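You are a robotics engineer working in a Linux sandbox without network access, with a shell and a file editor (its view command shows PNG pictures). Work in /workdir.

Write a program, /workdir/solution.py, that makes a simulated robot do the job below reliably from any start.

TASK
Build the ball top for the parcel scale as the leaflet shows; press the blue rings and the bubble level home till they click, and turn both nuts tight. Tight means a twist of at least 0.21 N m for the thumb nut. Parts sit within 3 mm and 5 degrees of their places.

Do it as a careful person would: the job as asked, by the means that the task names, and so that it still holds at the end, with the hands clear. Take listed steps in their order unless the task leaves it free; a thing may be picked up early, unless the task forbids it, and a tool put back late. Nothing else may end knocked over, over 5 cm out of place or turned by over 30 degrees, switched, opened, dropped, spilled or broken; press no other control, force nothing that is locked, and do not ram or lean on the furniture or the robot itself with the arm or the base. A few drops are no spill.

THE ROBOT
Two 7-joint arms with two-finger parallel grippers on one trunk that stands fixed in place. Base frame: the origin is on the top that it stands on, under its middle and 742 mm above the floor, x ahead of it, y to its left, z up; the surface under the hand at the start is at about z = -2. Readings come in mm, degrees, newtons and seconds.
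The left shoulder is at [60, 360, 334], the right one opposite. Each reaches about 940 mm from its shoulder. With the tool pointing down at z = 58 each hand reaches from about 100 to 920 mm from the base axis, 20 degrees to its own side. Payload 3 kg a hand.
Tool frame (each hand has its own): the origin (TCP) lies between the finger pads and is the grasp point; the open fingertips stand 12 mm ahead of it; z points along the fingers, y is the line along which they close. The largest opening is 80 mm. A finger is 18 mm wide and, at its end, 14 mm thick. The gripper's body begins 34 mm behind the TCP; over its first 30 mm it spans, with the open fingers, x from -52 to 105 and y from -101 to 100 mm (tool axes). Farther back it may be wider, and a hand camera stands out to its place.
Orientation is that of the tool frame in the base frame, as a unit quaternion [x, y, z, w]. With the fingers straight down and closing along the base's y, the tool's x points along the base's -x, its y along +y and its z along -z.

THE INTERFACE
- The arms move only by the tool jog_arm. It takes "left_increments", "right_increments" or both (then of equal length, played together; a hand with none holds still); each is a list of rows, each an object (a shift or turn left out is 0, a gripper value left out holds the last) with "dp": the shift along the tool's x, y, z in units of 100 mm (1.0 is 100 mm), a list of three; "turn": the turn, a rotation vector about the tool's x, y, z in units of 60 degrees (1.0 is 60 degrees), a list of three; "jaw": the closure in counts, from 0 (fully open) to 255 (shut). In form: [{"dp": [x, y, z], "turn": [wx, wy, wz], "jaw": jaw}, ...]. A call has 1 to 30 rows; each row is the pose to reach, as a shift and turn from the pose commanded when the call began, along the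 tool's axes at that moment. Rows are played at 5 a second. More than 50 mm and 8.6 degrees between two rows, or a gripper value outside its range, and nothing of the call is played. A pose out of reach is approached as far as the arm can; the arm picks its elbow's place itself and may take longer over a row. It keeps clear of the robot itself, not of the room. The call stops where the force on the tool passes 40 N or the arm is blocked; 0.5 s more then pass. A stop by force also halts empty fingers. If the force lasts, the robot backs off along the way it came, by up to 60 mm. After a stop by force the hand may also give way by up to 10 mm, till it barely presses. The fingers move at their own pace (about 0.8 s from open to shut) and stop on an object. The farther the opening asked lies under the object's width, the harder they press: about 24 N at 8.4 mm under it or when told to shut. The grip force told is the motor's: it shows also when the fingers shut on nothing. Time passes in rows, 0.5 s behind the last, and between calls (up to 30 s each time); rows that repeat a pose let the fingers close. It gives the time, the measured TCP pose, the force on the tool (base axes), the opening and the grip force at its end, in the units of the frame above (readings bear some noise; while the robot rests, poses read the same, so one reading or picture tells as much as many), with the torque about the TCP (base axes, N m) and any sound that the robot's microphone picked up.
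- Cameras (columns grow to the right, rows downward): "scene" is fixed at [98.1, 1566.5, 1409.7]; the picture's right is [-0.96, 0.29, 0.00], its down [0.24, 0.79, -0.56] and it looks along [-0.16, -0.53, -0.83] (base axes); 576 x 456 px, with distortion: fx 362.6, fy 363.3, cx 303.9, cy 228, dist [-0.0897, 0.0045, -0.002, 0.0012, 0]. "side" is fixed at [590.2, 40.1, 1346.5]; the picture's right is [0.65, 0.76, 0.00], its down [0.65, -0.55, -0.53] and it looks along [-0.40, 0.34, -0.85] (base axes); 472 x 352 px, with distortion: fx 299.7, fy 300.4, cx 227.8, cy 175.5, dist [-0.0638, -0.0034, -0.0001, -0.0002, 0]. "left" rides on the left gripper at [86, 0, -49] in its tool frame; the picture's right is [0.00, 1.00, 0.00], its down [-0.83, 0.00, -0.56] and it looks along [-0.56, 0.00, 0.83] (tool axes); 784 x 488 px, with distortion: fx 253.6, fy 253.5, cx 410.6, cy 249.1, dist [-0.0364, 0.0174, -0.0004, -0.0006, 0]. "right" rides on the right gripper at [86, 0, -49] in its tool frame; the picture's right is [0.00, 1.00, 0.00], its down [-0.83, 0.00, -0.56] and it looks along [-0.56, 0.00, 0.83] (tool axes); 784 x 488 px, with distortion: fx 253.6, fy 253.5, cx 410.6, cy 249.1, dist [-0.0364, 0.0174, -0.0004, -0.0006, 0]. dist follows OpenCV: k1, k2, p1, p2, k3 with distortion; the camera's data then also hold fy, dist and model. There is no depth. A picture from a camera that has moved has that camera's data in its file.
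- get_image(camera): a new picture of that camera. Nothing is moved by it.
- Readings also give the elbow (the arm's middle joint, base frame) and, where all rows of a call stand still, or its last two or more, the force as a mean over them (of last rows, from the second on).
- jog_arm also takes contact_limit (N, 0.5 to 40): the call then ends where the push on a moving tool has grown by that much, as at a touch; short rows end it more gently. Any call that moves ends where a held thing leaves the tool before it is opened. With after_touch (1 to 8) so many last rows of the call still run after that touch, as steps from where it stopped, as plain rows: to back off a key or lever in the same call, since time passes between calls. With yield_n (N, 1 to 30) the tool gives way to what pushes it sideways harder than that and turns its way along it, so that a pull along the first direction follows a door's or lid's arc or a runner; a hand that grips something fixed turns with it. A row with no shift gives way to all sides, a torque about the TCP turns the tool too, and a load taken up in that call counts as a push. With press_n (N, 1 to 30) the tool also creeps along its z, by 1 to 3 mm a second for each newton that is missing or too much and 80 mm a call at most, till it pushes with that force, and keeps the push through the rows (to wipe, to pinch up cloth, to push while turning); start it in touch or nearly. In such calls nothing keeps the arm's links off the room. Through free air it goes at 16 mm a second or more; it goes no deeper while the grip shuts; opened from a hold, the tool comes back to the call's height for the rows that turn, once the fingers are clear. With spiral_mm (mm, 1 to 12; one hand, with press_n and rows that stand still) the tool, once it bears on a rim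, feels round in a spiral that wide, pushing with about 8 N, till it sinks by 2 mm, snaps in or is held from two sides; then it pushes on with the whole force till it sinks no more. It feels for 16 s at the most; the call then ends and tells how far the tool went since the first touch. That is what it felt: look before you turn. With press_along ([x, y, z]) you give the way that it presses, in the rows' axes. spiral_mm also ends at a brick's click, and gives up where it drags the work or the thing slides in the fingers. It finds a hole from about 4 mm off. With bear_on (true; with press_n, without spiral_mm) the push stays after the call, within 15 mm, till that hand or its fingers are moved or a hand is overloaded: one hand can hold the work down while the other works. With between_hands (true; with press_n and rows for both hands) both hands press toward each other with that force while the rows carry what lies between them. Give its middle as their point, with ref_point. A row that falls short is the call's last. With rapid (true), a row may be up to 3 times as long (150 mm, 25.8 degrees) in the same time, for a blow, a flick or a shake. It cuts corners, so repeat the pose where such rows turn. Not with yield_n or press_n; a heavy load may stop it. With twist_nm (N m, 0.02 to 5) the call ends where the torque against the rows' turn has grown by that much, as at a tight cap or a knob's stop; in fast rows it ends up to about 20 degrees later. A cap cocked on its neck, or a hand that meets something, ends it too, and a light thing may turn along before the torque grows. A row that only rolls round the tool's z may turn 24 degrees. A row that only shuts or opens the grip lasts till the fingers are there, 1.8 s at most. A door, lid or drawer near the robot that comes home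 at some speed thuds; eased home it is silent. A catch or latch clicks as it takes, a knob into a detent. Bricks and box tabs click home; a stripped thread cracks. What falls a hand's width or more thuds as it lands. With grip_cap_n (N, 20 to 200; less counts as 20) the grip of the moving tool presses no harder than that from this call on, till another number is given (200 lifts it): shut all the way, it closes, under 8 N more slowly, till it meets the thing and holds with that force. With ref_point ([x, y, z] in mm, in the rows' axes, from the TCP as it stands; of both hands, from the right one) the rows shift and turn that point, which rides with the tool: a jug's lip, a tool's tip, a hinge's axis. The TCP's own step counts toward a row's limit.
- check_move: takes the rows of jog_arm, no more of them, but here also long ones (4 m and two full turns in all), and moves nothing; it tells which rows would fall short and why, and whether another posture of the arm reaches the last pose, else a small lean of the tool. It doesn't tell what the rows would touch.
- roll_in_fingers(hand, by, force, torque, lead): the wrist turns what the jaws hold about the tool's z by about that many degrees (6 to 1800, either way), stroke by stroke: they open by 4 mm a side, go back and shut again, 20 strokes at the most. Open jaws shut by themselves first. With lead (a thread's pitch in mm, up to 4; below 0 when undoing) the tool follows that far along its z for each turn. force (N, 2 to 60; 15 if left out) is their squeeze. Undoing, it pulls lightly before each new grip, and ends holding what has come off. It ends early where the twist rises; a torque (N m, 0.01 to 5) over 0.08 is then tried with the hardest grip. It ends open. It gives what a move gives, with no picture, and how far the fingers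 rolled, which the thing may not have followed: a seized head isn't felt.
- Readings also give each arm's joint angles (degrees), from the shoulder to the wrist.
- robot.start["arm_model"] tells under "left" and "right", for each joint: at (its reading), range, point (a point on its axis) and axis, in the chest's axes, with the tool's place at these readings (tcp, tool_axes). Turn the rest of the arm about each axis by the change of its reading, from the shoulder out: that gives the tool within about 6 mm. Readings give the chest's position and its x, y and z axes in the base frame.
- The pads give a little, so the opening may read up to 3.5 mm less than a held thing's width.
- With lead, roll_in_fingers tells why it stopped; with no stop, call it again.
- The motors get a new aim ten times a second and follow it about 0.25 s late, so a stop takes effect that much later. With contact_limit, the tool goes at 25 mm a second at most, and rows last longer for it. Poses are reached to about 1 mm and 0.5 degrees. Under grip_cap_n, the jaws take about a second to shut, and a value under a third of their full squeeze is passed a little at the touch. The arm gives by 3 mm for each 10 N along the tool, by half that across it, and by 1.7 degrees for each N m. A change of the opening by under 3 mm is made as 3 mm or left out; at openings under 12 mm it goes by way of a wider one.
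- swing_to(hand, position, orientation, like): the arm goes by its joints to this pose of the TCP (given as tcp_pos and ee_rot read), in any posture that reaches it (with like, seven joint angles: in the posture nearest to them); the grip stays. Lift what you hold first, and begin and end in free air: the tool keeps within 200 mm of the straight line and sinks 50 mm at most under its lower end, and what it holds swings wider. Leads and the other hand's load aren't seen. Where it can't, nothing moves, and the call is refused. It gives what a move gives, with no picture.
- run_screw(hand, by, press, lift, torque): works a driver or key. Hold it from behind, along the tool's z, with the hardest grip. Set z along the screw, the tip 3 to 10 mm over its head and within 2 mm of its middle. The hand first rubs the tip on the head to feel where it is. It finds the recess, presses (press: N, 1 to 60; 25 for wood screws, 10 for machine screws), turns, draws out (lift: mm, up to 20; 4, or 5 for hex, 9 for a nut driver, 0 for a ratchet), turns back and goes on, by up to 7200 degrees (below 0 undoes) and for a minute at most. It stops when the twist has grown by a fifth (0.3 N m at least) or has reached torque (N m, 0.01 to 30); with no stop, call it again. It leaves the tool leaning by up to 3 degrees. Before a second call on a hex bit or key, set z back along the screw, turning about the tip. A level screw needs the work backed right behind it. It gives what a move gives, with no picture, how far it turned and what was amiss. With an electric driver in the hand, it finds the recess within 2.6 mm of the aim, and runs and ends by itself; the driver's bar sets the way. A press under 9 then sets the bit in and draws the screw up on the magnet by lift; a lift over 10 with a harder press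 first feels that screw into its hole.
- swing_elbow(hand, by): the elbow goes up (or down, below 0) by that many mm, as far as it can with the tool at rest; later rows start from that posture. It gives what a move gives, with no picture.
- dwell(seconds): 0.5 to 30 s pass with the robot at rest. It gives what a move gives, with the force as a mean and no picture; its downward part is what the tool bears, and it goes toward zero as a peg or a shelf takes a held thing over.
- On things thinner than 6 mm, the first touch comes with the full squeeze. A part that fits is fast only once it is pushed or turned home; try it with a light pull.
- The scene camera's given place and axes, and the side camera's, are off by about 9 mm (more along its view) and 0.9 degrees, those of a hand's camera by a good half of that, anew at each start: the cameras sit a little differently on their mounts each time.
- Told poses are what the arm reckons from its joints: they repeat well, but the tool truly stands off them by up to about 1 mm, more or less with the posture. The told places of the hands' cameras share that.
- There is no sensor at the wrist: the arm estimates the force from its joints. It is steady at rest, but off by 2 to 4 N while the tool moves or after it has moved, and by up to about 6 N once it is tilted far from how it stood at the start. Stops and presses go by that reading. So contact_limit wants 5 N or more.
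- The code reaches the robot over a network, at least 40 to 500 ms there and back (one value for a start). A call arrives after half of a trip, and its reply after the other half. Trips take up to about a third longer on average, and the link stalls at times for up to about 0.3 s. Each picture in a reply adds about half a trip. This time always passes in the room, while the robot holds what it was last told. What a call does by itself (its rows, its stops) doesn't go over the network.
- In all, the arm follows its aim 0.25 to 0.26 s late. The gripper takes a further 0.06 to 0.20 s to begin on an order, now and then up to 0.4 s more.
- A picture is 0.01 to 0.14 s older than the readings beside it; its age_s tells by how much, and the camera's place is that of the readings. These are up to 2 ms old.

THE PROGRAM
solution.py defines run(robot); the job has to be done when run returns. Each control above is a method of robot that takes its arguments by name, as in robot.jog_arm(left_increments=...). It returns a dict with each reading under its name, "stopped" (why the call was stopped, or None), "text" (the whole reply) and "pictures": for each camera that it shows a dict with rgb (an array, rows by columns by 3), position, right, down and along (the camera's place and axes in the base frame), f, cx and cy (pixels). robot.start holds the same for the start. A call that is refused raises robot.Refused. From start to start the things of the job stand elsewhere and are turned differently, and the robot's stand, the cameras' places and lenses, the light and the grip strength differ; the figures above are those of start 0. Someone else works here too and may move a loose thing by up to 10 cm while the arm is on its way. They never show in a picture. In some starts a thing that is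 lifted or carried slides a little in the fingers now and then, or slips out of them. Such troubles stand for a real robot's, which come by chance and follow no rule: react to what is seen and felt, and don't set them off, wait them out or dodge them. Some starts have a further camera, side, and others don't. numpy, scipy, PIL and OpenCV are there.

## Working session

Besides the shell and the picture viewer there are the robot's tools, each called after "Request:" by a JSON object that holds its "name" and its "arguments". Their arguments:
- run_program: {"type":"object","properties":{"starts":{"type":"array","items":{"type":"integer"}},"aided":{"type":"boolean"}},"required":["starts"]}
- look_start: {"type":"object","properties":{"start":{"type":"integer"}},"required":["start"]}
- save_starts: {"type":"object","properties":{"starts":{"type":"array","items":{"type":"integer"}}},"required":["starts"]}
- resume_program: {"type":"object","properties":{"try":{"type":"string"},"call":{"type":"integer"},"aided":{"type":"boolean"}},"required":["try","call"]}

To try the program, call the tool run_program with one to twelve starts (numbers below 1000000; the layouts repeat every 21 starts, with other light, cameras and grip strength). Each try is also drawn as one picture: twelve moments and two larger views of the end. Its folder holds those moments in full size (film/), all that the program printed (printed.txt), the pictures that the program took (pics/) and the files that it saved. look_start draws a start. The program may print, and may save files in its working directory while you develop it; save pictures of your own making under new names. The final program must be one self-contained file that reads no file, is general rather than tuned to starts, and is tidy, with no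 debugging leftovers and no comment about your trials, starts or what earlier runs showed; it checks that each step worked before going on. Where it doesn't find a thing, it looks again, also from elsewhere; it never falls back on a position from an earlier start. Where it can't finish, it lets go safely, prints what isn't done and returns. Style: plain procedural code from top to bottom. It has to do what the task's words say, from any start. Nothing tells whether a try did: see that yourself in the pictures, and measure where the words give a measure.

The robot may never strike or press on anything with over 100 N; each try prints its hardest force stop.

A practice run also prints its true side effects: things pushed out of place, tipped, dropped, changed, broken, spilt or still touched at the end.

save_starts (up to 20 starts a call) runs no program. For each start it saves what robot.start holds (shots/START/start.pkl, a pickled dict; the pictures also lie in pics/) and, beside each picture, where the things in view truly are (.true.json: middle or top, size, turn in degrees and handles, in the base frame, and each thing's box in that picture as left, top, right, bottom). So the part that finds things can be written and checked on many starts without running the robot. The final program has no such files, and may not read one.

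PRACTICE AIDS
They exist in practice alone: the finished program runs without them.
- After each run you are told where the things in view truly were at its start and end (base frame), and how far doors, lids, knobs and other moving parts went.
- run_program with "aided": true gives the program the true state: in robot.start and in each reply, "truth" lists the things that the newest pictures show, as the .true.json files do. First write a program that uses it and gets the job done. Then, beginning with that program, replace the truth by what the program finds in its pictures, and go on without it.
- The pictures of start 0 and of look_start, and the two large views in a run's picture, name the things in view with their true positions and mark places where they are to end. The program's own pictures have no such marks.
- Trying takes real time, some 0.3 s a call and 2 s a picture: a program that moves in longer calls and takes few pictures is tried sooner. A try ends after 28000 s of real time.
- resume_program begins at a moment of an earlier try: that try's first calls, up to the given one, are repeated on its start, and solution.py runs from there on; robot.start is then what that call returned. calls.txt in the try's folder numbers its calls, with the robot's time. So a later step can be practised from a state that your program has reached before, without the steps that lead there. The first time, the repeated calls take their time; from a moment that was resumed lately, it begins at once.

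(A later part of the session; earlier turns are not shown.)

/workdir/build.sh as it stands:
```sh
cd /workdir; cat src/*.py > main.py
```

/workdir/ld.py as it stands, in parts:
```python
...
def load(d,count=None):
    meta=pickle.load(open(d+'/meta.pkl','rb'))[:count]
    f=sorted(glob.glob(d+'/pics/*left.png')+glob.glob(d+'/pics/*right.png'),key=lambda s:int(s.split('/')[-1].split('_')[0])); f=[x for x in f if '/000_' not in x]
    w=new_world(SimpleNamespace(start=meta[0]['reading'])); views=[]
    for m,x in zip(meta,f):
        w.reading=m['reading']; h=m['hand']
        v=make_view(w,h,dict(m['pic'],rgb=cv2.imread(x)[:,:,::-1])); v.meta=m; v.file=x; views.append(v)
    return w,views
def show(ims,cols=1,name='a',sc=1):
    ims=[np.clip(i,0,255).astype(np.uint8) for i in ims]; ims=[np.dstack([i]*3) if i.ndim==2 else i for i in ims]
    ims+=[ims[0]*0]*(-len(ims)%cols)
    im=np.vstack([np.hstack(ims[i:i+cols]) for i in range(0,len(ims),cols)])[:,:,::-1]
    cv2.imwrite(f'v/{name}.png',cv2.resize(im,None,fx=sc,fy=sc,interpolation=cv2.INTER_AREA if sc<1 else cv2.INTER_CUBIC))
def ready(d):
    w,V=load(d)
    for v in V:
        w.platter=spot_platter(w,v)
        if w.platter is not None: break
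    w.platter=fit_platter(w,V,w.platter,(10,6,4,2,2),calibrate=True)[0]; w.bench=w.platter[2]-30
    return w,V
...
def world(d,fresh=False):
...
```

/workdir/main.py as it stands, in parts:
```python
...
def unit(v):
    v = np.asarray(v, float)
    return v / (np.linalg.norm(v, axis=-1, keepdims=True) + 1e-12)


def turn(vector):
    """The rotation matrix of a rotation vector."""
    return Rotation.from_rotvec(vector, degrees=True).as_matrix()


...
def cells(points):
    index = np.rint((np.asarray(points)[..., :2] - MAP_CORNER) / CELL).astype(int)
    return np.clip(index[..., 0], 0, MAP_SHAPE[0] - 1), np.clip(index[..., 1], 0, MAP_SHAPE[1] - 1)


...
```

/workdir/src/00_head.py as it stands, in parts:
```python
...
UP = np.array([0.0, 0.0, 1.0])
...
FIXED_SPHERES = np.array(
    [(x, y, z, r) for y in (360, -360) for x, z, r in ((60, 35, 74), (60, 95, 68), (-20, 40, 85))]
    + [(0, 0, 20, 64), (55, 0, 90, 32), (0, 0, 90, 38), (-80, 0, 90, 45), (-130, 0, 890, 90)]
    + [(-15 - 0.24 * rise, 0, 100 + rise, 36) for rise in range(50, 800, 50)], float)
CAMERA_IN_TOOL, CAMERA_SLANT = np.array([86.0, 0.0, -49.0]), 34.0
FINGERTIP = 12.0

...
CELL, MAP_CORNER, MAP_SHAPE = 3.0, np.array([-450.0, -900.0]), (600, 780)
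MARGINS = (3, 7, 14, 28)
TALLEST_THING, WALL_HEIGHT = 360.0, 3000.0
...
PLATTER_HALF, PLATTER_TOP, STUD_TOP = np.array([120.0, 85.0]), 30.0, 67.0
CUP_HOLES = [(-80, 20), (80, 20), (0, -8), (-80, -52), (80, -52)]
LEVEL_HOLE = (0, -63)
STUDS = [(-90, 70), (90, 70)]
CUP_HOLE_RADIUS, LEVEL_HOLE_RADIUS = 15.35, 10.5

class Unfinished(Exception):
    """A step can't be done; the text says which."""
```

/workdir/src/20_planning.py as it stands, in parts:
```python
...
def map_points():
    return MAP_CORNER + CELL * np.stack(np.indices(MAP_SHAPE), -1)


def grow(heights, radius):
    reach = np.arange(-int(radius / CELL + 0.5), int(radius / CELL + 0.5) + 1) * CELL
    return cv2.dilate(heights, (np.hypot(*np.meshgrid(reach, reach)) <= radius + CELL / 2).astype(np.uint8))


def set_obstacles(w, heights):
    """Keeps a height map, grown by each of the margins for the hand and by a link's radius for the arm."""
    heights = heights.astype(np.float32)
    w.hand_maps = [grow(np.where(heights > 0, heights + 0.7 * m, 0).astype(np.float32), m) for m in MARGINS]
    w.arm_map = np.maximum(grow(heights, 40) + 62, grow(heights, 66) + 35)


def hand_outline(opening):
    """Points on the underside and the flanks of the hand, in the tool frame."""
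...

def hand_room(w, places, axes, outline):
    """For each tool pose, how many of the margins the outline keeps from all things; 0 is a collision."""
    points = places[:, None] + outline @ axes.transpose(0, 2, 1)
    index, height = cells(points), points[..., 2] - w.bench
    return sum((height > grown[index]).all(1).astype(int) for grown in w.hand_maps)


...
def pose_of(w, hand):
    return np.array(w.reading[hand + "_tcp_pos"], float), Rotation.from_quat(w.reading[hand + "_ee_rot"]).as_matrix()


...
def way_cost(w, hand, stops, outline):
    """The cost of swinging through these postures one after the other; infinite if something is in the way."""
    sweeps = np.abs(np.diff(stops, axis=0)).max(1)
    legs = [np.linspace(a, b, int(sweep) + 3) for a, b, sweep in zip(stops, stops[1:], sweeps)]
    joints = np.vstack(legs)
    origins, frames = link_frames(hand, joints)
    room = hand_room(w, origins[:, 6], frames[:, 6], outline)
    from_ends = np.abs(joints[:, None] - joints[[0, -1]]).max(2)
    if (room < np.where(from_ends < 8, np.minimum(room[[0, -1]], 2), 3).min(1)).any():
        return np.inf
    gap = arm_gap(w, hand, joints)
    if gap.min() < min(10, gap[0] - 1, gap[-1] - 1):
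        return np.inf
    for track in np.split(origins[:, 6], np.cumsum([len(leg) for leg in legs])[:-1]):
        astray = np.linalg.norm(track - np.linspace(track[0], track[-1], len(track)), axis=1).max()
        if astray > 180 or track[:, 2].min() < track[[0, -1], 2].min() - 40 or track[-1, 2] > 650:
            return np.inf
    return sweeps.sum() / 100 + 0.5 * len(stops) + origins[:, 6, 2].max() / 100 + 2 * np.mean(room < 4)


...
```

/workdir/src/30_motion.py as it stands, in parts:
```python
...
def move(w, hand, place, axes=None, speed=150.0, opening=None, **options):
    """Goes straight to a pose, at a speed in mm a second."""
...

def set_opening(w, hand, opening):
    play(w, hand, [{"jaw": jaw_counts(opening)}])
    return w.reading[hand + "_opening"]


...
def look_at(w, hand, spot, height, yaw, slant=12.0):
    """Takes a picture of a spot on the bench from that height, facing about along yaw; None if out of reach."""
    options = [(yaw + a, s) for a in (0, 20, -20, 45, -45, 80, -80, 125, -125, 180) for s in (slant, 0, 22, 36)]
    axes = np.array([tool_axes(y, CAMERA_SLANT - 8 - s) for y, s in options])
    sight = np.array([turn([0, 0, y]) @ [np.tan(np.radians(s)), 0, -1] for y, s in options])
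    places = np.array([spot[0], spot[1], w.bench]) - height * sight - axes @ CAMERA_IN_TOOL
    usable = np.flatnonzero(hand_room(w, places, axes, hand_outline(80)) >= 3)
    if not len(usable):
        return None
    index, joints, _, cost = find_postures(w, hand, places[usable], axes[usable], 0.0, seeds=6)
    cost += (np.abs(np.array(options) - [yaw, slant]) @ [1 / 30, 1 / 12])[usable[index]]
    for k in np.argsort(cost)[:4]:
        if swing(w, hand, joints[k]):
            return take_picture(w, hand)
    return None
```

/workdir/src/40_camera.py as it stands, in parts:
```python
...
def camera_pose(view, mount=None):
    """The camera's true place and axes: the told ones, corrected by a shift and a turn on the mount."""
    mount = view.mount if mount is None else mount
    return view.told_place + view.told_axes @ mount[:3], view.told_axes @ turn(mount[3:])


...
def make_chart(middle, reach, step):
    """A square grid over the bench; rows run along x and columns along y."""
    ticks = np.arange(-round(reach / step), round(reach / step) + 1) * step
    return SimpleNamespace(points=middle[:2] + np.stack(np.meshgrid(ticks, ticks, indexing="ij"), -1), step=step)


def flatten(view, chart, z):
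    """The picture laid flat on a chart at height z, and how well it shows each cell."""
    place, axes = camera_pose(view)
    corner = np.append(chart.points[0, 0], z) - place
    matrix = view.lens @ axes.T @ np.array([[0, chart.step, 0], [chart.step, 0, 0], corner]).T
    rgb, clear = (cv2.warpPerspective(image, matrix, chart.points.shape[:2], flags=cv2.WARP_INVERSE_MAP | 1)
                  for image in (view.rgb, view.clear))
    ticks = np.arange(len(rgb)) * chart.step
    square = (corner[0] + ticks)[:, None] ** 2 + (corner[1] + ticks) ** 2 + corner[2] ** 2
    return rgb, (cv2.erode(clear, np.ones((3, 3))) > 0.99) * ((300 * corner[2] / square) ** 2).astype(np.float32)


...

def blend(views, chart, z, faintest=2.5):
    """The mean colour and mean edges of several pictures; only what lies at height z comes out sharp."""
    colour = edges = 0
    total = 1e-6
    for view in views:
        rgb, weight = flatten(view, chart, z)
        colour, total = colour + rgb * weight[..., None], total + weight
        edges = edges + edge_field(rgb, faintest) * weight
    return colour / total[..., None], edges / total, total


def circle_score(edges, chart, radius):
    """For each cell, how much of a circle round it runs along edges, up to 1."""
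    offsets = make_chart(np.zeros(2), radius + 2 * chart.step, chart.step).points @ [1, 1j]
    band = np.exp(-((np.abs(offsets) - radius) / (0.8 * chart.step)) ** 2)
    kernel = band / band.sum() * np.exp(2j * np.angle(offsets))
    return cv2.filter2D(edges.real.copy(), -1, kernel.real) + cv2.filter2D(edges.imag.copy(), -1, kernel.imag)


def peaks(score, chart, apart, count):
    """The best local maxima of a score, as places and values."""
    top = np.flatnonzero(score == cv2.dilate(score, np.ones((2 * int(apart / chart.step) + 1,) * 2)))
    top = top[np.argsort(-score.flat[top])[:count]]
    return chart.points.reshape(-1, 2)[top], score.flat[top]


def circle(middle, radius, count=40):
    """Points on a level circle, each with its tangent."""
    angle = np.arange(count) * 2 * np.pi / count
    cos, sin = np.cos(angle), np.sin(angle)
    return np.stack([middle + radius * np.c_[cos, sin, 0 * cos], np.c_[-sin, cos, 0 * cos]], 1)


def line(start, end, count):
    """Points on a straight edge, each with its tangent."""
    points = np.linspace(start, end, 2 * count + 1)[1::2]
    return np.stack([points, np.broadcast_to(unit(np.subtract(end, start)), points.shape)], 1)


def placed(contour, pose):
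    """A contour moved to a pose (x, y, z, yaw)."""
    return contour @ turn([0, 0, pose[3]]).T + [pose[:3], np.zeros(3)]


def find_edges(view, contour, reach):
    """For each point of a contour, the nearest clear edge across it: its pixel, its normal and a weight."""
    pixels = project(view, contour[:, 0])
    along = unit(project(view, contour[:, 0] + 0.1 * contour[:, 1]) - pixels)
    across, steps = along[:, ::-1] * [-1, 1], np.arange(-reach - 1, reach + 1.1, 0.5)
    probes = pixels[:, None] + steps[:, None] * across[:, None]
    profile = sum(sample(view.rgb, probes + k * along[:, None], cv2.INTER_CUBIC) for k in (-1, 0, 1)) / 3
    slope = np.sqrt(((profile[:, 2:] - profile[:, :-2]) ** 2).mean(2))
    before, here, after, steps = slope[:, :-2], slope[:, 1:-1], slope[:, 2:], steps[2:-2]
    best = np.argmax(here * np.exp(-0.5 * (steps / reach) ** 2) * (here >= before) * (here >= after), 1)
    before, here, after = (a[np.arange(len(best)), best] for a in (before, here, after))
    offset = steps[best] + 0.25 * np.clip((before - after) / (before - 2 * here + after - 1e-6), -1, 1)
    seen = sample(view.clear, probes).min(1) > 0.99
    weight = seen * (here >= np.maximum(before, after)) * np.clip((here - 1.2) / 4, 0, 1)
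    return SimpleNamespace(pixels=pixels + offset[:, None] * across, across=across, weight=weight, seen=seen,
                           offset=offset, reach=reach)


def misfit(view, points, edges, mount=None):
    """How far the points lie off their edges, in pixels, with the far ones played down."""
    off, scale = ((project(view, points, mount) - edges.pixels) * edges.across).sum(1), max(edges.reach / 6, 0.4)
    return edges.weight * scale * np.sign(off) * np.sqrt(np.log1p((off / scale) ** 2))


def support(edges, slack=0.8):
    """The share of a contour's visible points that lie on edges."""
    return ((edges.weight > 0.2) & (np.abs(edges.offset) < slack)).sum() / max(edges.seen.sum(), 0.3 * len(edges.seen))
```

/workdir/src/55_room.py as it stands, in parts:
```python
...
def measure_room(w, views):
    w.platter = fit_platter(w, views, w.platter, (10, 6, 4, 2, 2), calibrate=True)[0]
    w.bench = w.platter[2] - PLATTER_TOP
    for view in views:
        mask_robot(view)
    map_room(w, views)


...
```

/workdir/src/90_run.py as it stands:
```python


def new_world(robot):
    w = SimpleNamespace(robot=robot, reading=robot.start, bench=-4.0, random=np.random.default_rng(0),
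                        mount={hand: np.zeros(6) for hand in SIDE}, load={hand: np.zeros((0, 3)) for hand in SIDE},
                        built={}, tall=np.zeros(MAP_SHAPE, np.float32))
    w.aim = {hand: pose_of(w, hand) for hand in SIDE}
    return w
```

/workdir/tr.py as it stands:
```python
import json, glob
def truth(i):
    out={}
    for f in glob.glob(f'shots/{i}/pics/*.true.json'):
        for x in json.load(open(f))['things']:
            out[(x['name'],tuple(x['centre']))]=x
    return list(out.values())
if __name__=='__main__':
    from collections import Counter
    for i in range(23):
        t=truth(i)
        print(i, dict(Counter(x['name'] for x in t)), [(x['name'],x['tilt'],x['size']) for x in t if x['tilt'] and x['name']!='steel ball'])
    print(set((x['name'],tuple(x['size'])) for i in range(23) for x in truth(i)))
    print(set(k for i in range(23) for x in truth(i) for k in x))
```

View /workdir/v/b.png

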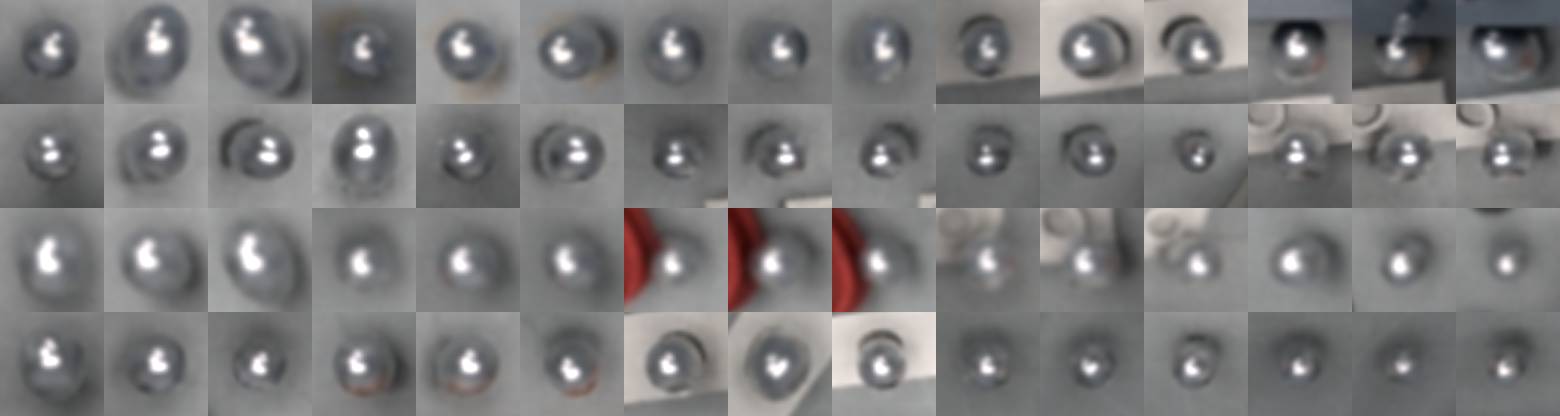

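```bash
cd /workdir && python3 - <<'EOF'
s=open('src/00_head.py').read()
s=s.replace('''

class Unfinished''','''
# The parts: how many, outer radius, height, width in the fingers, and the height at which they are gripped.
KINDS = {"cup": SimpleNamespace(count=5, radius=19.0, height=32.0, width=36.7, grip=26.5),
         "ball": SimpleNamespace(count=5, radius=12.5, height=25.0, width=23.5, grip=17.0),
         "ring": SimpleNamespace(count=5, radius=20.0, height=11.5, width=38.6, grip=14.5),
         "level": SimpleNamespace(count=1, radius=10.0, height=20.0, width=18.8, grip=24.0),
         "bar": SimpleNamespace(count=1, radius=10.0, height=26.0, width=19.6, grip=22.0),
         "nut": SimpleNamespace(count=2, radius=14.5, height=16.0, width=28.0, grip=18.0)}
BAR_HALF, BAR_HOLE = 110.0, 90.0


class Unfinished''')
open('src/00_head.py','w').write(s)
s=open('src/40_camera.py').read()
s=s.replace('''def flatten(view, chart, z):
    """The picture laid flat on a chart at height z, and how well it shows each cell."""''','''def flatten(view, chart, z, image=None):
    """The picture, or an image made from it, laid flat on a chart at height z, and how well it shows each cell."""''').replace('''    rgb, clear = (cv2.warpPerspective(image, matrix, chart.points.shape[:2], flags=cv2.WARP_INVERSE_MAP | 1)
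                  for image in (view.rgb, view.clear))''','''    rgb, clear = (cv2.warpPerspective(layer, matrix, chart.points.shape[:2], flags=cv2.WARP_INVERSE_MAP | 1)
                  for layer in (view.rgb if image is None else image, view.clear))''')
s=s.replace('''def peaks(''','''def band_mean(values, chart, inner, outer):
    """For each cell, the mean of the values between two radii round it."""
    distance = np.linalg.norm(make_chart(np.zeros(2), outer + chart.step, chart.step).points, axis=2)
    band = ((distance >= inner) & (distance <= outer)).astype(np.float32)
    return cv2.filter2D(values.astype(np.float32), -1, band / band.sum())


def peaks(''')
open('src/40_camera.py','w').write(s)
EOF
cat > src/60_parts.py <<'EOF'


# ---------------------------------------------------------------- finding the parts

def ramp(values, none, full):
    return np.clip((values - none) / (full - none), 0, 1)


def glint_score(views, chart, z):
    """How steadily a small bright glint shows at height z; a ball has one from every side."""
    score, total = 0, 1e-6
    for view in views:
        size = 2 * int(2600 / (camera_pose(view)[0][2] - z)) + 3
        grey = view.rgb.min(2)
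        glint = cv2.morphologyEx(grey, cv2.MORPH_TOPHAT, np.ones((size, size)))
        glint, weight = flatten(view, chart, z, ramp(glint, 15, 50) * ramp(grey, 120, 170))
        near = cv2.dilate(glint, cv2.getStructuringElement(cv2.MORPH_ELLIPSE, (5, 5)))
        score, total = score + weight * near * ramp(band_mean(glint, chart, 8, 14), 0.3, 0.05), total + weight
    return cv2.GaussianBlur(score / total, (0, 0), 1.2)


def part_score(w, kind, views, chart, base):
    """For each cell, from 0 to 1, how much it looks as if a round part stood there on that base height."""
    if kind == "ball":
        return np.max([glint_score(views, chart, base + z) for z in (19, 25)], 0)
    colour, edges, _ = blend(views, chart, base + KINDS[kind].height)
    grey = colour.mean(2) + 8
    red, green, blue = np.moveaxis(colour, 2, 0) / grey
    plain = ramp(np.ptp(colour, axis=2) / grey, 0.4, 0.2)
    if kind == "ring":
        tint = ramp(blue - red, 0.15, 0.4)
        shape = np.minimum(circle_score(edges, chart, 11.3), circle_score(edges, chart, 20))
        return shape * band_mean(tint, chart, 13, 18) * ramp(band_mean(tint, chart, 0, 5), 1.0, 0.7)
    if kind == "nut":
        dark = ramp(band_mean(grey, chart, 4, 12) / band_mean(grey, chart, 18, 23), 0.85, 0.65)
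        smooth = ramp(circle_score(edges, chart, 8.5), 0.6, 0.3)
        return circle_score(edges, chart, 14.3) * dark * smooth * band_mean(plain, chart, 0, 12)
    if kind == "level":
        tint = ramp(green - blue, 0.1, 0.25) * ramp(green - red, -0.05, 0.02)
        return band_mean(tint, chart, 2, 6) * (1 - band_mean(tint, chart, 11, 16))
    collar = np.minimum(circle_score(edges, chart, 13), circle_score(edges, chart, 16.5))
    flange = circle_score(blend(views, chart, base + 23)[1], chart, 19)
    return (collar + np.minimum(collar, flange)) / 1.5 * band_mean(plain, chart, 0, 17) ** 3


def bar_poses(w, views, chart):
    """The poses of long orange patches of the bar's size, each with a score."""
    colour = blend(views, chart, w.bench + 20)[0]
    red, green, blue = np.moveaxis(colour, 2, 0) / (colour.mean(2) + 8)
    orange = cv2.morphologyEx(np.uint8((red - blue > 0.6) & (green - blue > 0.15)), cv2.MORPH_CLOSE, np.ones((5, 5)))
    for outline in cv2.findContours(orange.T.copy(), cv2.RETR_EXTERNAL, cv2.CHAIN_APPROX_NONE)[0]:
        middle, sides, yaw = cv2.minAreaRect(outline)
        score = 1 - abs(max(sides) * chart.step - 2 * BAR_HALF) / 60 - abs(min(sides) * chart.step - 25) / 50
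        yield [*(chart.points[0, 0] + np.array(middle) * chart.step), w.bench, yaw + 90 * (sides[0] < sides[1])], score
EOF
sh build.sh; cat > t8.py <<'EOF'
from ld import *
NAME={'cup':'ball cup','ball':'steel ball','ring':'retaining ring','level':'bubble level','nut':'thumb nut','bar':'stop bar'}
for d in sys.argv[1:]:
    w,V,hi=world(d); T={(t['name'],tuple(t['centre'])) for v in V+hi for t in v.meta['truth']}; ch=make_chart(w.platter,560,1.25); t0=time.time()
    loc=(ch.points-w.platter[:2])@turn([0,0,w.platter[3]])[:2,:2]; free=(abs(loc)>PLATTER_HALF+5).any(2)&(w.room[cells(ch.points)]<1000)&(w.tall[cells(ch.points)]==0)
    out=[]
    for k in ('cup','ball','ring','level','nut'):
        P,S=peaks(part_score(w,k,V,ch,w.bench)*free,ch,20,KINDS[k].count+1); L=np.array([c[:2] for n,c in T if n==NAME[k]]+[(9e3,0)])
        e=np.linalg.norm(P[:,None]-L,axis=2).min(1)
        out.append(k+' '+' '.join(f'{s*100:.0f}'+('' if x<6 else '?') for s,x in zip(S,e))+f' e{e[e<6].max(initial=0):.1f}')
    print(d[5:],' | '.join(out),[round(s,2) for p,s in bar_poses(w,V,ch) if s>0],round(time.time()-t0))
EOF
python3 t8.py runs/014_start*
```

```text
014_start48 cup 86 86 85 82 79 36? e2.6 | ball 100 100 99 96 93 70? e2.0 | ring 89 89 88 88 87 7? e2.2 | level 100 100 e2.1 | nut 84? 78 41? e1.1 [0.91] 8
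014_start5 cup 77 72 72 69 59 51? e3.3 | ball 100 100 100 100 96 72? e2.3 | ring 88 88 87 85? 64 3? e1.3 | level 100? 100? e0.0 | nut 80? 74? 38? e0.0 [0.74] 8
014_start8 cup 90 86 84 83 77 50? e2.3 | ball 100 100 100 98 82 70? e2.5 | ring 90 90 89? 88 87 8? e1.2 | level 100? 100? e0.0 | nut 81? 80? 54? e0.0 [0.81] 8
014_start9 cup 86 84 83 77 77 49? e3.4 | ball 100 100 100 97 82? 81 e3.4 | ring 90 89? 88 88 85 5? e2.2 | level 100? 100? e0.0 | nut 83? 71? 41? e0.0 [0.87] 8
```

```bash
cd /workdir && python3 - <<'EOF'
s=open('src/40_camera.py').read()
a=s.index("def peaks("); b=s.index("def circle(")
s=s[:a]+'''def peaks(score, chart, apart, count):
    """The best maxima of a score that lie well apart, as places and values."""
    score, places, values = score.copy(), [], []
    for _ in range(count):
        best = np.unravel_index(score.argmax(), score.shape)
        window = tuple(slice(max(k - int(apart / chart.step), 0), k + int(apart / chart.step) + 1) for k in best)
        places.append(chart.points[window][score[window] >= score[best] - 0.03].mean(0))
        values.append(score[best])
        score[window] = -1
    return np.array(places), np.array(values)


'''+s[b:]
open('src/40_camera.py','w').write(s)
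s=open('t8.py').read()
s=s.replace("for d in sys","ims=[]\nfor d in sys").replace("KINDS[k].count+1)","KINDS[k].count+2)").replace("        out.append","""        for p,sc in list(zip(P,S))[-3:]*(k in('cup','ball','nut')):
            c=make_chart(p,35,.5); F=[flatten(v,c,w.bench+KINDS[k].height) for v in V]; F.sort(key=lambda f:-f[1][50:90,50:90].min()); im=np.vstack([F[0][0],F[1][0]])*1.2
            im=im.clip(0,255).astype(np.uint8); cv2.putText(im,f'{k} {sc*100:.0f}',(2,12),0,.45,(255,255,0)); ims.append(im)
        out.append""")+"show(ims,18 if len(ims)>36 else 9,'b',.7)\n"
open('t8.py','w').write(s)
EOF
sh build.sh; python3 t8.py runs/014_start* >/dev/null
```

```text
(no output)
```

View /workdir/v/b.png

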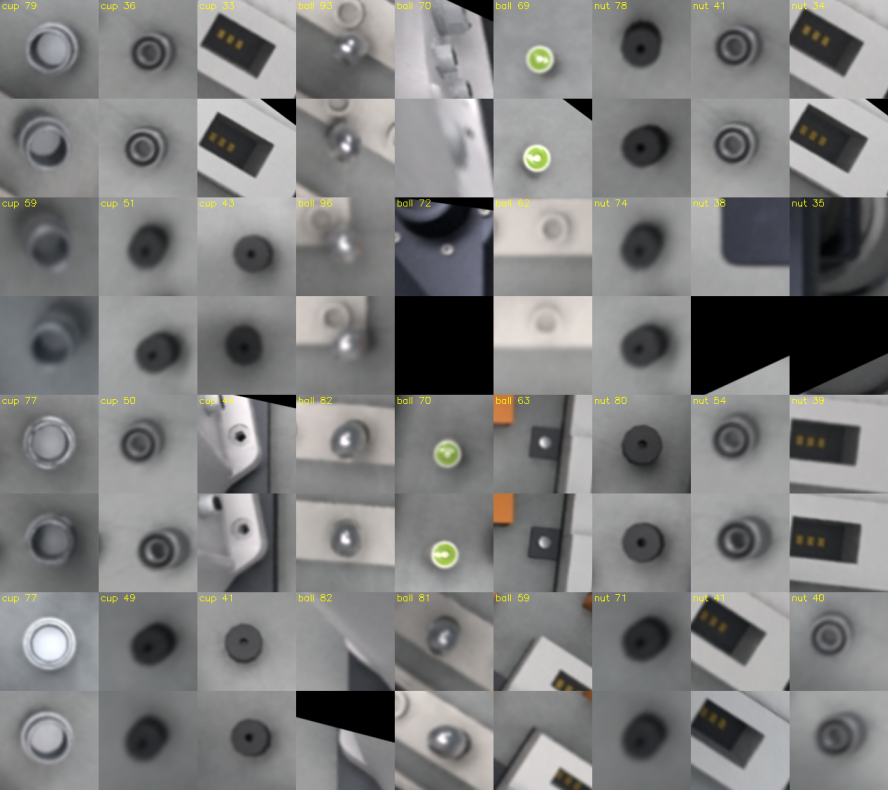

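```bash
cd /workdir && python3 - <<'EOF'
s=open('src/00_head.py').read()
s=s.replace("MARGINS = (3, 7, 14, 28)","MARGINS = (0, 3, 7, 14, 28)")
a=s.index("# The parts: how many"); b=s.index("BAR_HALF")
s=s[:a]+'''# The parts. A part is gripped at the height grip over its base, and then the opening reads width. Its base first meets
# the platter or what is on it at the height entry, and ends at the height seat. Rims are circles (radius, height).
KINDS = {
    "cup": SimpleNamespace(spots=CUP_HOLES, radius=19.0, height=32.0, width=36.7, grip=26.5, entry=30.0, seat=10.0,
                           rims=[(13.0, 32), (16.5, 32)]),
    "ball": SimpleNamespace(spots=CUP_HOLES, radius=12.5, height=25.0, width=23.5, grip=17.0, entry=42.0, seat=25.5,
                            rims=[]),
    "ring": SimpleNamespace(spots=CUP_HOLES, radius=20.0, height=11.5, width=38.6, grip=14.5, entry=44.0, seat=33.0,
                            rims=[(11.3, 11.5), (19.0, 11.5)]),
    "level": SimpleNamespace(spots=[LEVEL_HOLE], radius=10.0, height=20.0, width=18.8, grip=24.0, entry=30.0, seat=20.0,
                             rims=[(10.0, 20), (7.5, 20)]),
    "bar": SimpleNamespace(spots=[BAR_SPOT], radius=10.0, height=26.0, width=19.6, grip=22.0, entry=67.0, seat=30.0,
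                           rims=[]),
    "nut": SimpleNamespace(spots=STUDS, radius=14.5, height=16.0, width=28.0, grip=18.0, entry=67.0, seat=56.0,
                           rims=[(14.3, 16), (3.0, 16)])}
'''+s[b:]
s=s.replace("LEVEL_HOLE = (0, -63)","LEVEL_HOLE, BAR_SPOT = (0, -63), (0, 70)")
open('src/00_head.py','w').write(s)

s=open('src/20_planning.py').read()
s=s.replace("[grow(np.where(heights > 0, heights + 0.7 * m, 0).astype(np.float32), m) for m in MARGINS]","[grow(heights, margin) for margin in MARGINS]")
s=s.replace('''def hand_room(w, places, axes, outline):
    """For each tool pose, how many of the margins the outline keeps from all things; 0 is a collision."""''','''def hand_room(w, places, axes, outline, below=0.7):
    """For each tool pose, how many of the margins the outline keeps from all things; 0 is a collision.

    The share below of each margin is also kept downward.
    """''').replace("sum((height > grown[index]).all(1).astype(int) for grown in w.hand_maps)","sum((height - below * m > grown[index]).all(1).astype(int) for m, grown in zip(MARGINS, w.hand_maps))")
s=s.replace("np.minimum(room[[0, -1]], 2), 3)","np.minimum(room[[0, -1]], 3), 4)").replace("np.mean(room < 4)","np.mean(room < 5)")
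open('src/20_planning.py','w').write(s)

s=open('src/30_motion.py').read()
s=s.replace("hand_outline(80)) >= 3)","np.vstack([hand_outline(80), w.load[hand]])) >= 4)")
s=s.replace('''def set_opening(''','''def steer(w, hand, place, axes, **options):
    """Like move, but makes up for how far the tool now stands off its commanded pose."""
    (aimed, aimed_axes), (told, told_axes) = w.aim[hand], pose_of(w, hand)
    return move(w, hand, place + aimed - told, aimed_axes @ told_axes.T @ axes, **options)


def set_opening(''')
open('src/30_motion.py','w').write(s)

s=open('src/40_camera.py').read()
a=s.index("def placed("); b=s.index("def find_edges")
s=s[:a]+'''def pose_axes(pose):
    """The axes of a thing's pose (x, y, z, yaw, tilt)."""
    return turn([0, 0, pose[3]]) @ turn([0, pose[4], 0])


def placed(contour, pose):
    return contour @ pose_axes(pose).T + [pose[:3], np.zeros(3)]


'''+s[b:]
s+='''

def fit_pose(views, contour_of, pose, spread, reaches, calibrate=False):
    """Fits a thing's pose, known to about spread, to the edges in pictures; with calibrate, their camera's mount too.

    Gives the pose and the share of the thing's contour that then lies on edges.
    """
    start = np.concatenate([pose, np.zeros(6 * calibrate)])
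    guess = np.concatenate([pose, views[0].mount])[:len(start)]
    spread = np.concatenate([spread, MOUNT_SPREAD])[:len(start)]

    def errors(x):
        return np.concatenate([misfit(view, placed(contour, x)[:, 0], found, x[5:] if calibrate else None)
                               for view, contour, found in zip(views, contours, edges)] + [2 * (x - start) / spread])

    for reach in reaches:
        contours = [contour_of(view, guess) for view in views]
        edges = [find_edges(view, placed(contour, guess), reach) for view, contour in zip(views, contours)]
        guess = least_squares(errors, guess, max_nfev=20).x
        if calibrate:
            views[0].mount[:] = guess[5:]
    edges = [find_edges(view, placed(contour, guess), 2) for view, contour in zip(views, contours)]
    met = sum(((found.weight > 0.1) & (np.abs(found.offset) < 1)).sum() for found in edges)
    return guess[:5], met / max(sum(found.seen.sum() for found in edges), 0.2 * len(contours[0]))
'''
a=s.index("def support("); b=s.index("def fit_pose")
s=s[:a]+s[b:]
open('src/40_camera.py','w').write(s)
s=open('src/00_head.py').read().replace("FINGERTIP = 12.0","MOUNT_SPREAD = [4, 4, 7, 0.5, 0.5, 0.5]\nFINGERTIP = 12.0"); open('src/00_head.py','w').write(s)

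s=open('src/55_room.py').read()
s=s.replace("fit_platter(w, views, w.platter, (10, 6, 4, 2, 2), calibrate=True)[0]","fit_platter(w, views, w.platter, (20, 20, 20, 20, 0.001), calibrate=True)[0]")
open('src/55_room.py','w').write(s)
s=open('ld.py').read().replace("(10,6,4,2,2)","(20,20,20,20,.001)"); open('ld.py','w').write(s)

s=open('src/60_parts.py').read()
s=s.replace("    score, total = 0, 1e-6\n","    score, total = 0, 0.05\n")
s=s.replace('''        score, total = score + weight * near * ramp(band_mean(glint, chart, 8, 14), 0.3, 0.05), total + weight
''','''        body = band_mean(flatten(view, chart, z, grey)[0], chart, 5, 9)
        alone = ramp(band_mean(glint, chart, 8, 14), 0.35, 0.1) * ramp(body, 175, 150) * ramp(body, 55, 80)
        score, total = score + weight * near * alone, total + weight
''')
a=s.index("    if kind == \"nut\":"); b=s.index("    if kind == \"level\"")
s=s[:a]+'''    if kind == "nut":
        face = band_mean(grey, chart, 5, 11)
        dark = ramp(face / band_mean(grey, chart, 18, 23), 0.85, 0.65)
        even = ramp(band_mean(grey ** 2, chart, 5, 11) / face ** 2, 1.04, 1.01)
        holed = ramp(band_mean(grey, chart, 0, 3) / face, 1.15, 1.0)
        return circle_score(edges, chart, 14.3) * dark * even * holed * band_mean(plain, chart, 0, 12)
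'''+s[b:]
s=s.replace('''    return (collar + np.minimum(collar, flange)) / 1.5 * band_mean(plain, chart, 0, 17) ** 3
''','''    metal = ramp(band_mean(grey, chart, 13.5, 16) / band_mean(grey, chart, 22, 26), 0.7, 0.9)
    return (collar + np.minimum(collar, flange)) / 1.5 * metal * band_mean(plain, chart, 0, 17) ** 3
''')
s=s.replace('''        yield [*(chart.points[0, 0] + np.array(middle) * chart.step), w.bench, yaw + 90 * (sides[0] < sides[1])], score
''','''        middle = chart.points[0, 0] + np.array(middle) * chart.step
        yield np.array([*middle, w.bench, yaw + 90 * (sides[0] < sides[1]), 0]), score


def part_contour(kind, view, pose):
    """The edges of a part that a picture shows, in the part's own frame."""
    if kind == "bar":
        corners = [(x * BAR_HALF, y * 10, 26) for x, y in ((1, 1), (-1, 1), (-1, -1), (1, -1))]
        return np.vstack([line(corners[i - 1], corners[i], 30 if i % 2 else 12) for i in range(4)]
                         + [circle((x, 0, 26), 3.5, 16) for x in (-BAR_HOLE, BAR_HOLE)])
    if kind == "ball":
        sight = unit((camera_pose(view)[0] - pose[:3]) @ pose_axes(pose) - 12.5 * UP)
        across = unit(np.cross(sight, [1, 0, 0]))
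        return circle((0, 0, 0), 12.55) @ np.array([across, np.cross(sight, across), sight]) + [12.5 * UP, 0 * UP]
    return np.vstack([circle((0, 0, z), radius, int(8 + 2 * radius)) for radius, z in KINDS[kind].rims])


def fit_part(kind, views, pose, spread, reaches):
    return fit_pose(views, lambda view, guess: part_contour(kind, view, guess), pose, spread, reaches)


def footprint(kind, pose, points, margin=0.0):
    """Which of the points on the bench a part covers."""
    local = np.abs((points - pose[:2]) @ turn([0, 0, pose[3]])[:2, :2])
    if kind == "bar":
        return (local < [BAR_HALF + margin, KINDS[kind].radius + margin]).all(-1)
    return np.hypot(local[..., 0], local[..., 1]) < KINDS[kind].radius + margin


def spot_parts(w, kind, views, chart, count, free=1.0):
    """The likeliest poses of a kind of part on a chart, each with its score."""
    if kind == "bar":
        return sorted(bar_poses(w, views, chart), key=lambda found: -found[1])[:count]
    places, scores = peaks(part_score(w, kind, views, chart, w.bench) * free, chart, 1.4 * KINDS[kind].radius, count)
    return [(np.array([*place, w.bench, 0, 0]), score) for place, score in zip(places, scores)]


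def list_parts(w, views, middle, reach):
    """Renews the list of the loose parts round a place from several pictures."""
    chart = make_chart(middle, reach + 25, 1.25)
    free = ~platter_footprint(w, chart.points, 8) & (w.room[cells(chart.points)] < 70)
    free &= np.abs(chart.points - middle[:2]).max(2) < reach
    for x, y, z, radius in FIXED_SPHERES[FIXED_SPHERES[:, 2] < 50]:
        free &= np.linalg.norm(chart.points - [x, y], axis=2) > radius
    w.parts = [part for part in w.parts if np.abs(part.pose[:2] - middle[:2]).max() > reach - 100 * (part.kind == "bar")]
    for part in w.parts + w.rejects:
        free &= ~footprint(part.kind, part.pose, chart.points, 5)
    for kind in ("bar", "ring", "level", "nut", "cup", "ball"):
        wanted = len(KINDS[kind].spots) - sum(part.kind == kind for part in w.parts + w.built)
        for pose, score in spot_parts(w, kind, views, chart, wanted, free) if wanted > 0 else ():
            if score > 0.45:
                near = sorted(views, key=lambda view: -flatten(view, make_chart(pose, 20, 5), w.bench)[1].mean())[:5]
                pose, share = fit_part(kind, near, pose, (6, 6, 6, 6, 0.01), (3, 2, 2))
                w.parts.append(SimpleNamespace(kind=kind, pose=pose, score=score, share=share))
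                free &= ~footprint(kind, pose, chart.points, 5)


def note_obstacles(w, but=None):
    """Renews the height map from the room, the platter and all the parts but one."""
    heights, points = w.room.copy(), map_points()
    heights[platter_footprint(w, points, 1)] = PLATTER_TOP
    for stud in STUDS:
        heights[np.linalg.norm(points - on_platter(w, stud)[:2], axis=2) < 5] = STUD_TOP
    for part in w.built:
        part.pose = np.array([*on_platter(w, part.spot, KINDS[part.kind].seat), w.platter[3], 0])
    for part in w.parts + w.built:
        if part is not but:
            covered = footprint(part.kind, part.pose, points, 1)
            heights[covered] = np.maximum(heights[covered], part.pose[2] - w.bench + KINDS[part.kind].height)
    set_obstacles(w, heights)
''')
open('src/60_parts.py','w').write(s)
EOF
cat > src/50_platter.py <<'EOF'


# ---------------------------------------------------------------- the platter

def on_platter(w, spot, height=PLATTER_TOP):
    """The place of a spot of the platter, at a height over the bench."""
    return w.platter[:3] + pose_axes(w.platter) @ [spot[0], spot[1], height - PLATTER_TOP]


def platter_footprint(w, points, margin):
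    return (np.abs((points - w.platter[:2]) @ pose_axes(w.platter)[:2, :2]) < PLATTER_HALF + margin).all(-1)


def platter_contour(w, view=None, pose=None):
    """The edges of the platter's top and the rims of its holes or of what is in them, in its own frame.

    An edge is left out where the picture shows the side below it as a mere sliver.
    """
    corners, pieces = np.c_[PLATTER_HALF * [(1, 1), (-1, 1), (-1, -1), (1, -1)], np.zeros(4)], []
    eye = (camera_pose(view)[0] - pose[:3]) @ pose_axes(pose) if view else UP
    for start, end in zip(corners, np.roll(corners, 1, 0)):
        if not 0 < (eye - start) @ unit(start + end) < 0.2 * eye[2]:
            pieces.append(line(start, end, 40))
    for spot in CUP_HOLES + [LEVEL_HOLE]:
        radius, height = LEVEL_HOLE_RADIUS if spot == LEVEL_HOLE else CUP_HOLE_RADIUS, PLATTER_TOP
        for kind in (KINDS[part.kind] for part in w.built if part.spot == spot and part.kind != "ball"):
            radius, height = kind.rims[0][0], kind.rims[0][1] + kind.seat
        pieces.append(circle((*spot, height - PLATTER_TOP), radius, 30 if height == PLATTER_TOP else 10))
    return np.vstack(pieces)


def fit_platter(w, views, pose, spread, calibrate=False):
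    return fit_pose(views, lambda view, guess: platter_contour(w, view, guess), pose, spread, (10, 6, 3, 2), calibrate)


def spot_platter(w, view):
    """Looks all over a picture for the platter's edges and holes; gives its pose or None."""
    chart, height, contour = make_chart(camera_pose(view)[0], 600, 3.0), w.bench + PLATTER_TOP, platter_contour(w)
    edges, found = cv2.GaussianBlur(as_planes(blend([view], chart, height)[1]), (0, 0), 1), []
    for yaw in range(0, 360, 3):
        points, tangents = (placed(contour, (0, 0, 0, yaw, 0)) @ [1, 1j, 0]).T
        pattern = np.zeros((101, 101), complex)
        np.add.at(pattern, tuple(np.rint(as_planes(points) / chart.step + 50).astype(int).T), -tangents ** 2)
        (place,), (score,) = peaks(cv2.matchTemplate(edges, as_planes(pattern), cv2.TM_CCORR), chart, 9, 1)
        found.append((score, *(place + 50 * chart.step), height, yaw, 0))
    fits = [fit_platter(w, [view], np.array(pose), (20, 20, 20, 20, 0.001)) for _, *pose in sorted(found)[-10:]]
    pose, share = max(fits, key=lambda fit: fit[1])
    return pose if share > 0.75 and abs(pose[2] - height) < 30 else None
EOF
python3 - <<'EOF'
s=open('/workdir/src/40_camera.py').read()
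s=s.replace("def blend(",'''def as_planes(numbers):
    return np.stack([numbers.real, numbers.imag], -1).astype(np.float32)


def blend(''').replace("        places.append(chart.points[window][score[window] >= score[best] - 0.03].mean(0))","        places.append(points[window][score[window] >= score[best] - 0.03].mean(0))").replace("    score, places, values = score.copy(), [], []","    score, points, places, values = score.copy(), chart.points[:len(score), :len(score)], [], []")
open('/workdir/src/40_camera.py','w').write(s)
s=open('/workdir/src/90_run.py').read().replace("built={},","built=[], parts=[], rejects=[],"); open('/workdir/src/90_run.py','w').write(s)
EOF
sh build.sh; rm runs/*/world.pkl; cat > t8.py <<'EOF'
from ld import *
NAME={'cup':'ball cup','ball':'steel ball','ring':'retaining ring','level':'bubble level','nut':'thumb nut','bar':'stop bar'}
for d in sys.argv[1:]:
    w,V,hi=world(d); T={(t['name'],tuple(t['centre'])) for v in V+hi for t in v.meta['truth']}; t0=time.time()
    list_parts(w,V,w.platter,540); t1=time.time(); note_obstacles(w); print(d,len(w.parts),round(t1-t0,1),round(time.time()-t1,1))
    for p in w.parts:
        L=np.array([c for n,c in T if n==NAME[p.kind]]+[(9e3,0,0)]); e=p.pose[:3]+UP*KINDS[p.kind].height/2-L; e=e[np.linalg.norm(e,axis=1).argmin()]
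        print(p.kind,f'{p.score*100:.0f}/{p.share*100:.0f}',e.round(1) if abs(e).max()<10 else f'z{p.pose[2]-w.bench:.1f}',end='; ')
    print()
EOF
python3 t8.py runs/014_start{5,48}; python3 - <<'EOF'
from ld import *
for d in sorted(glob.glob('runs/01[34]_*')):
    w,V=load(d,2); t=time.time(); P=[t for v in V for t in v.meta['truth'] if 'platter' in t['name']][0]
    print(d[5:],[None if p is None else (round(np.linalg.norm(p[:2]-P['centre'][:2])),round((p[3]-P['yaw']+180)%360-180)) for p in (spot_platter(w,v) for v in V)],round(time.time()-t),end=' | ')
EOF
```

```text
runs/014_start5 high [275.95 378.25  27.51  90.97   0.  ] [ 0.39  3.75 -6.45 -0.22 -0.16  0.04]
    all [272.14 380.03  26.79  91.02   0.  ] [ 1.97  0.73 -6.95 -0.12 -0.14  0.01] tall 274.70538
runs/014_start5 19 10.7 0.2
bar 74/100 [ 1.5 -0.2  0.1]; ring 88/81 [ 0.3 -0.2 -1.3]; ring 88/89 [ 0.7 -1.1 -0.8]; ring 86/82 [ 1.3 -1.  -1.7]; ring 85/92 z-0.2; ring 64/68 [ 0.8 -0.8 -1.3]; level 100/85 z-0.3; nut 80/84 z-1.2; nut 74/86 z-1.0; cup 78/69 [ 1.  -0.8  0.3]; cup 72/71 [ 0.9 -1.2 -0.6]; cup 72/77 [ 0.8 -0.8 -0.3]; cup 69/83 [ 0.8 -0.2 -0.9]; cup 58/54 [ 0.9 -0.7 -1.7]; ball 99/69 [ 1.4 -1.2 -1.9]; ball 98/50 [-2.3  1.1 -1.8]; ball 97/52 [-3.8  3.1 -2.6]; ball 96/61 [-0.5  1.5 -6.5]; ball 96/46 [ 0.6 -2.9 -7.2]; 
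runs/014_start48 high [461.25 489.09  20.99  53.25   0.  ] [  1.35  -7.1  -13.47  -0.05  -0.49   0.59]
    all [461.44 489.25  20.91  53.25  -0.  ] [  0.47  -8.33 -13.48  -0.16  -0.42   0.63] tall 273.25436
runs/014_start48 19 10.0 0.2
bar 91/100 [-0.4  1.  -0.4]; ring 89/92 [-0.8  0.2  0.6]; ring 89/94 [-1.2  0.6 -0.2]; ring 88/91 [-0.2  1.1  0. ]; ring 88/92 [-0.3  0.4 -0.4]; ring 87/94 [-1.   1.1  0.1]; level 100/91 [-0.2  0.5 -0.1]; nut 84/90 z-0.9; nut 78/93 [-0.2  0.6 -1.3]; cup 86/75 [-1.4  0.2 -0.2]; cup 86/61 [-0.  -0.9 -5.6]; cup 85/79 [-1.3  0.4 -0.2]; cup 82/78 [-1.   0.8  0.1]; cup 79/66 [-1.2  1.1 -0.7]; ball 99/75 [-0.2  0.3 -1. ]; ball 98/87 [-0.9  1.1 -1.1]; ball 98/76 [-0.4  1.2 -0.7]; ball 95/60 [-2.9  0.6 -8. ]; ball 89/78 [-1.2  0.6 -0.7]; 
013_start0 [(4, 0), (3, 0)] 2 | 013_start1 [(5, 0), (5, 0)] 2 | 013_start10 [(1, 0), (2, 0)] 2 | 013_start11 [(5, 0), (5, 0)] 2 | 013_start2 [(2, 0), (4, 0)] 2 | 013_start26 [(2, 0), (2, 0)] 2 | 013_start29 [(4, 0), (3, 0)] 2 | 013_start3 [(4, 0), (5, 0)] 2 | 013_start4 [(8, -1), (9, -1)] 2 | 013_start48 [(10, 1), (14, 1)] 2 | 013_start7 [(7, 0), (8, 0)] 2 | 013_start9 [(8, 0), (9, 0)] 2 | 014_start48 [(9, 1), None] 2 | 014_start5 [(2, 0), None] 2 | 014_start8 [(7, -1), (7, -1)] 2 | 014_start9 [(9, 0), None] 2 | 
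```

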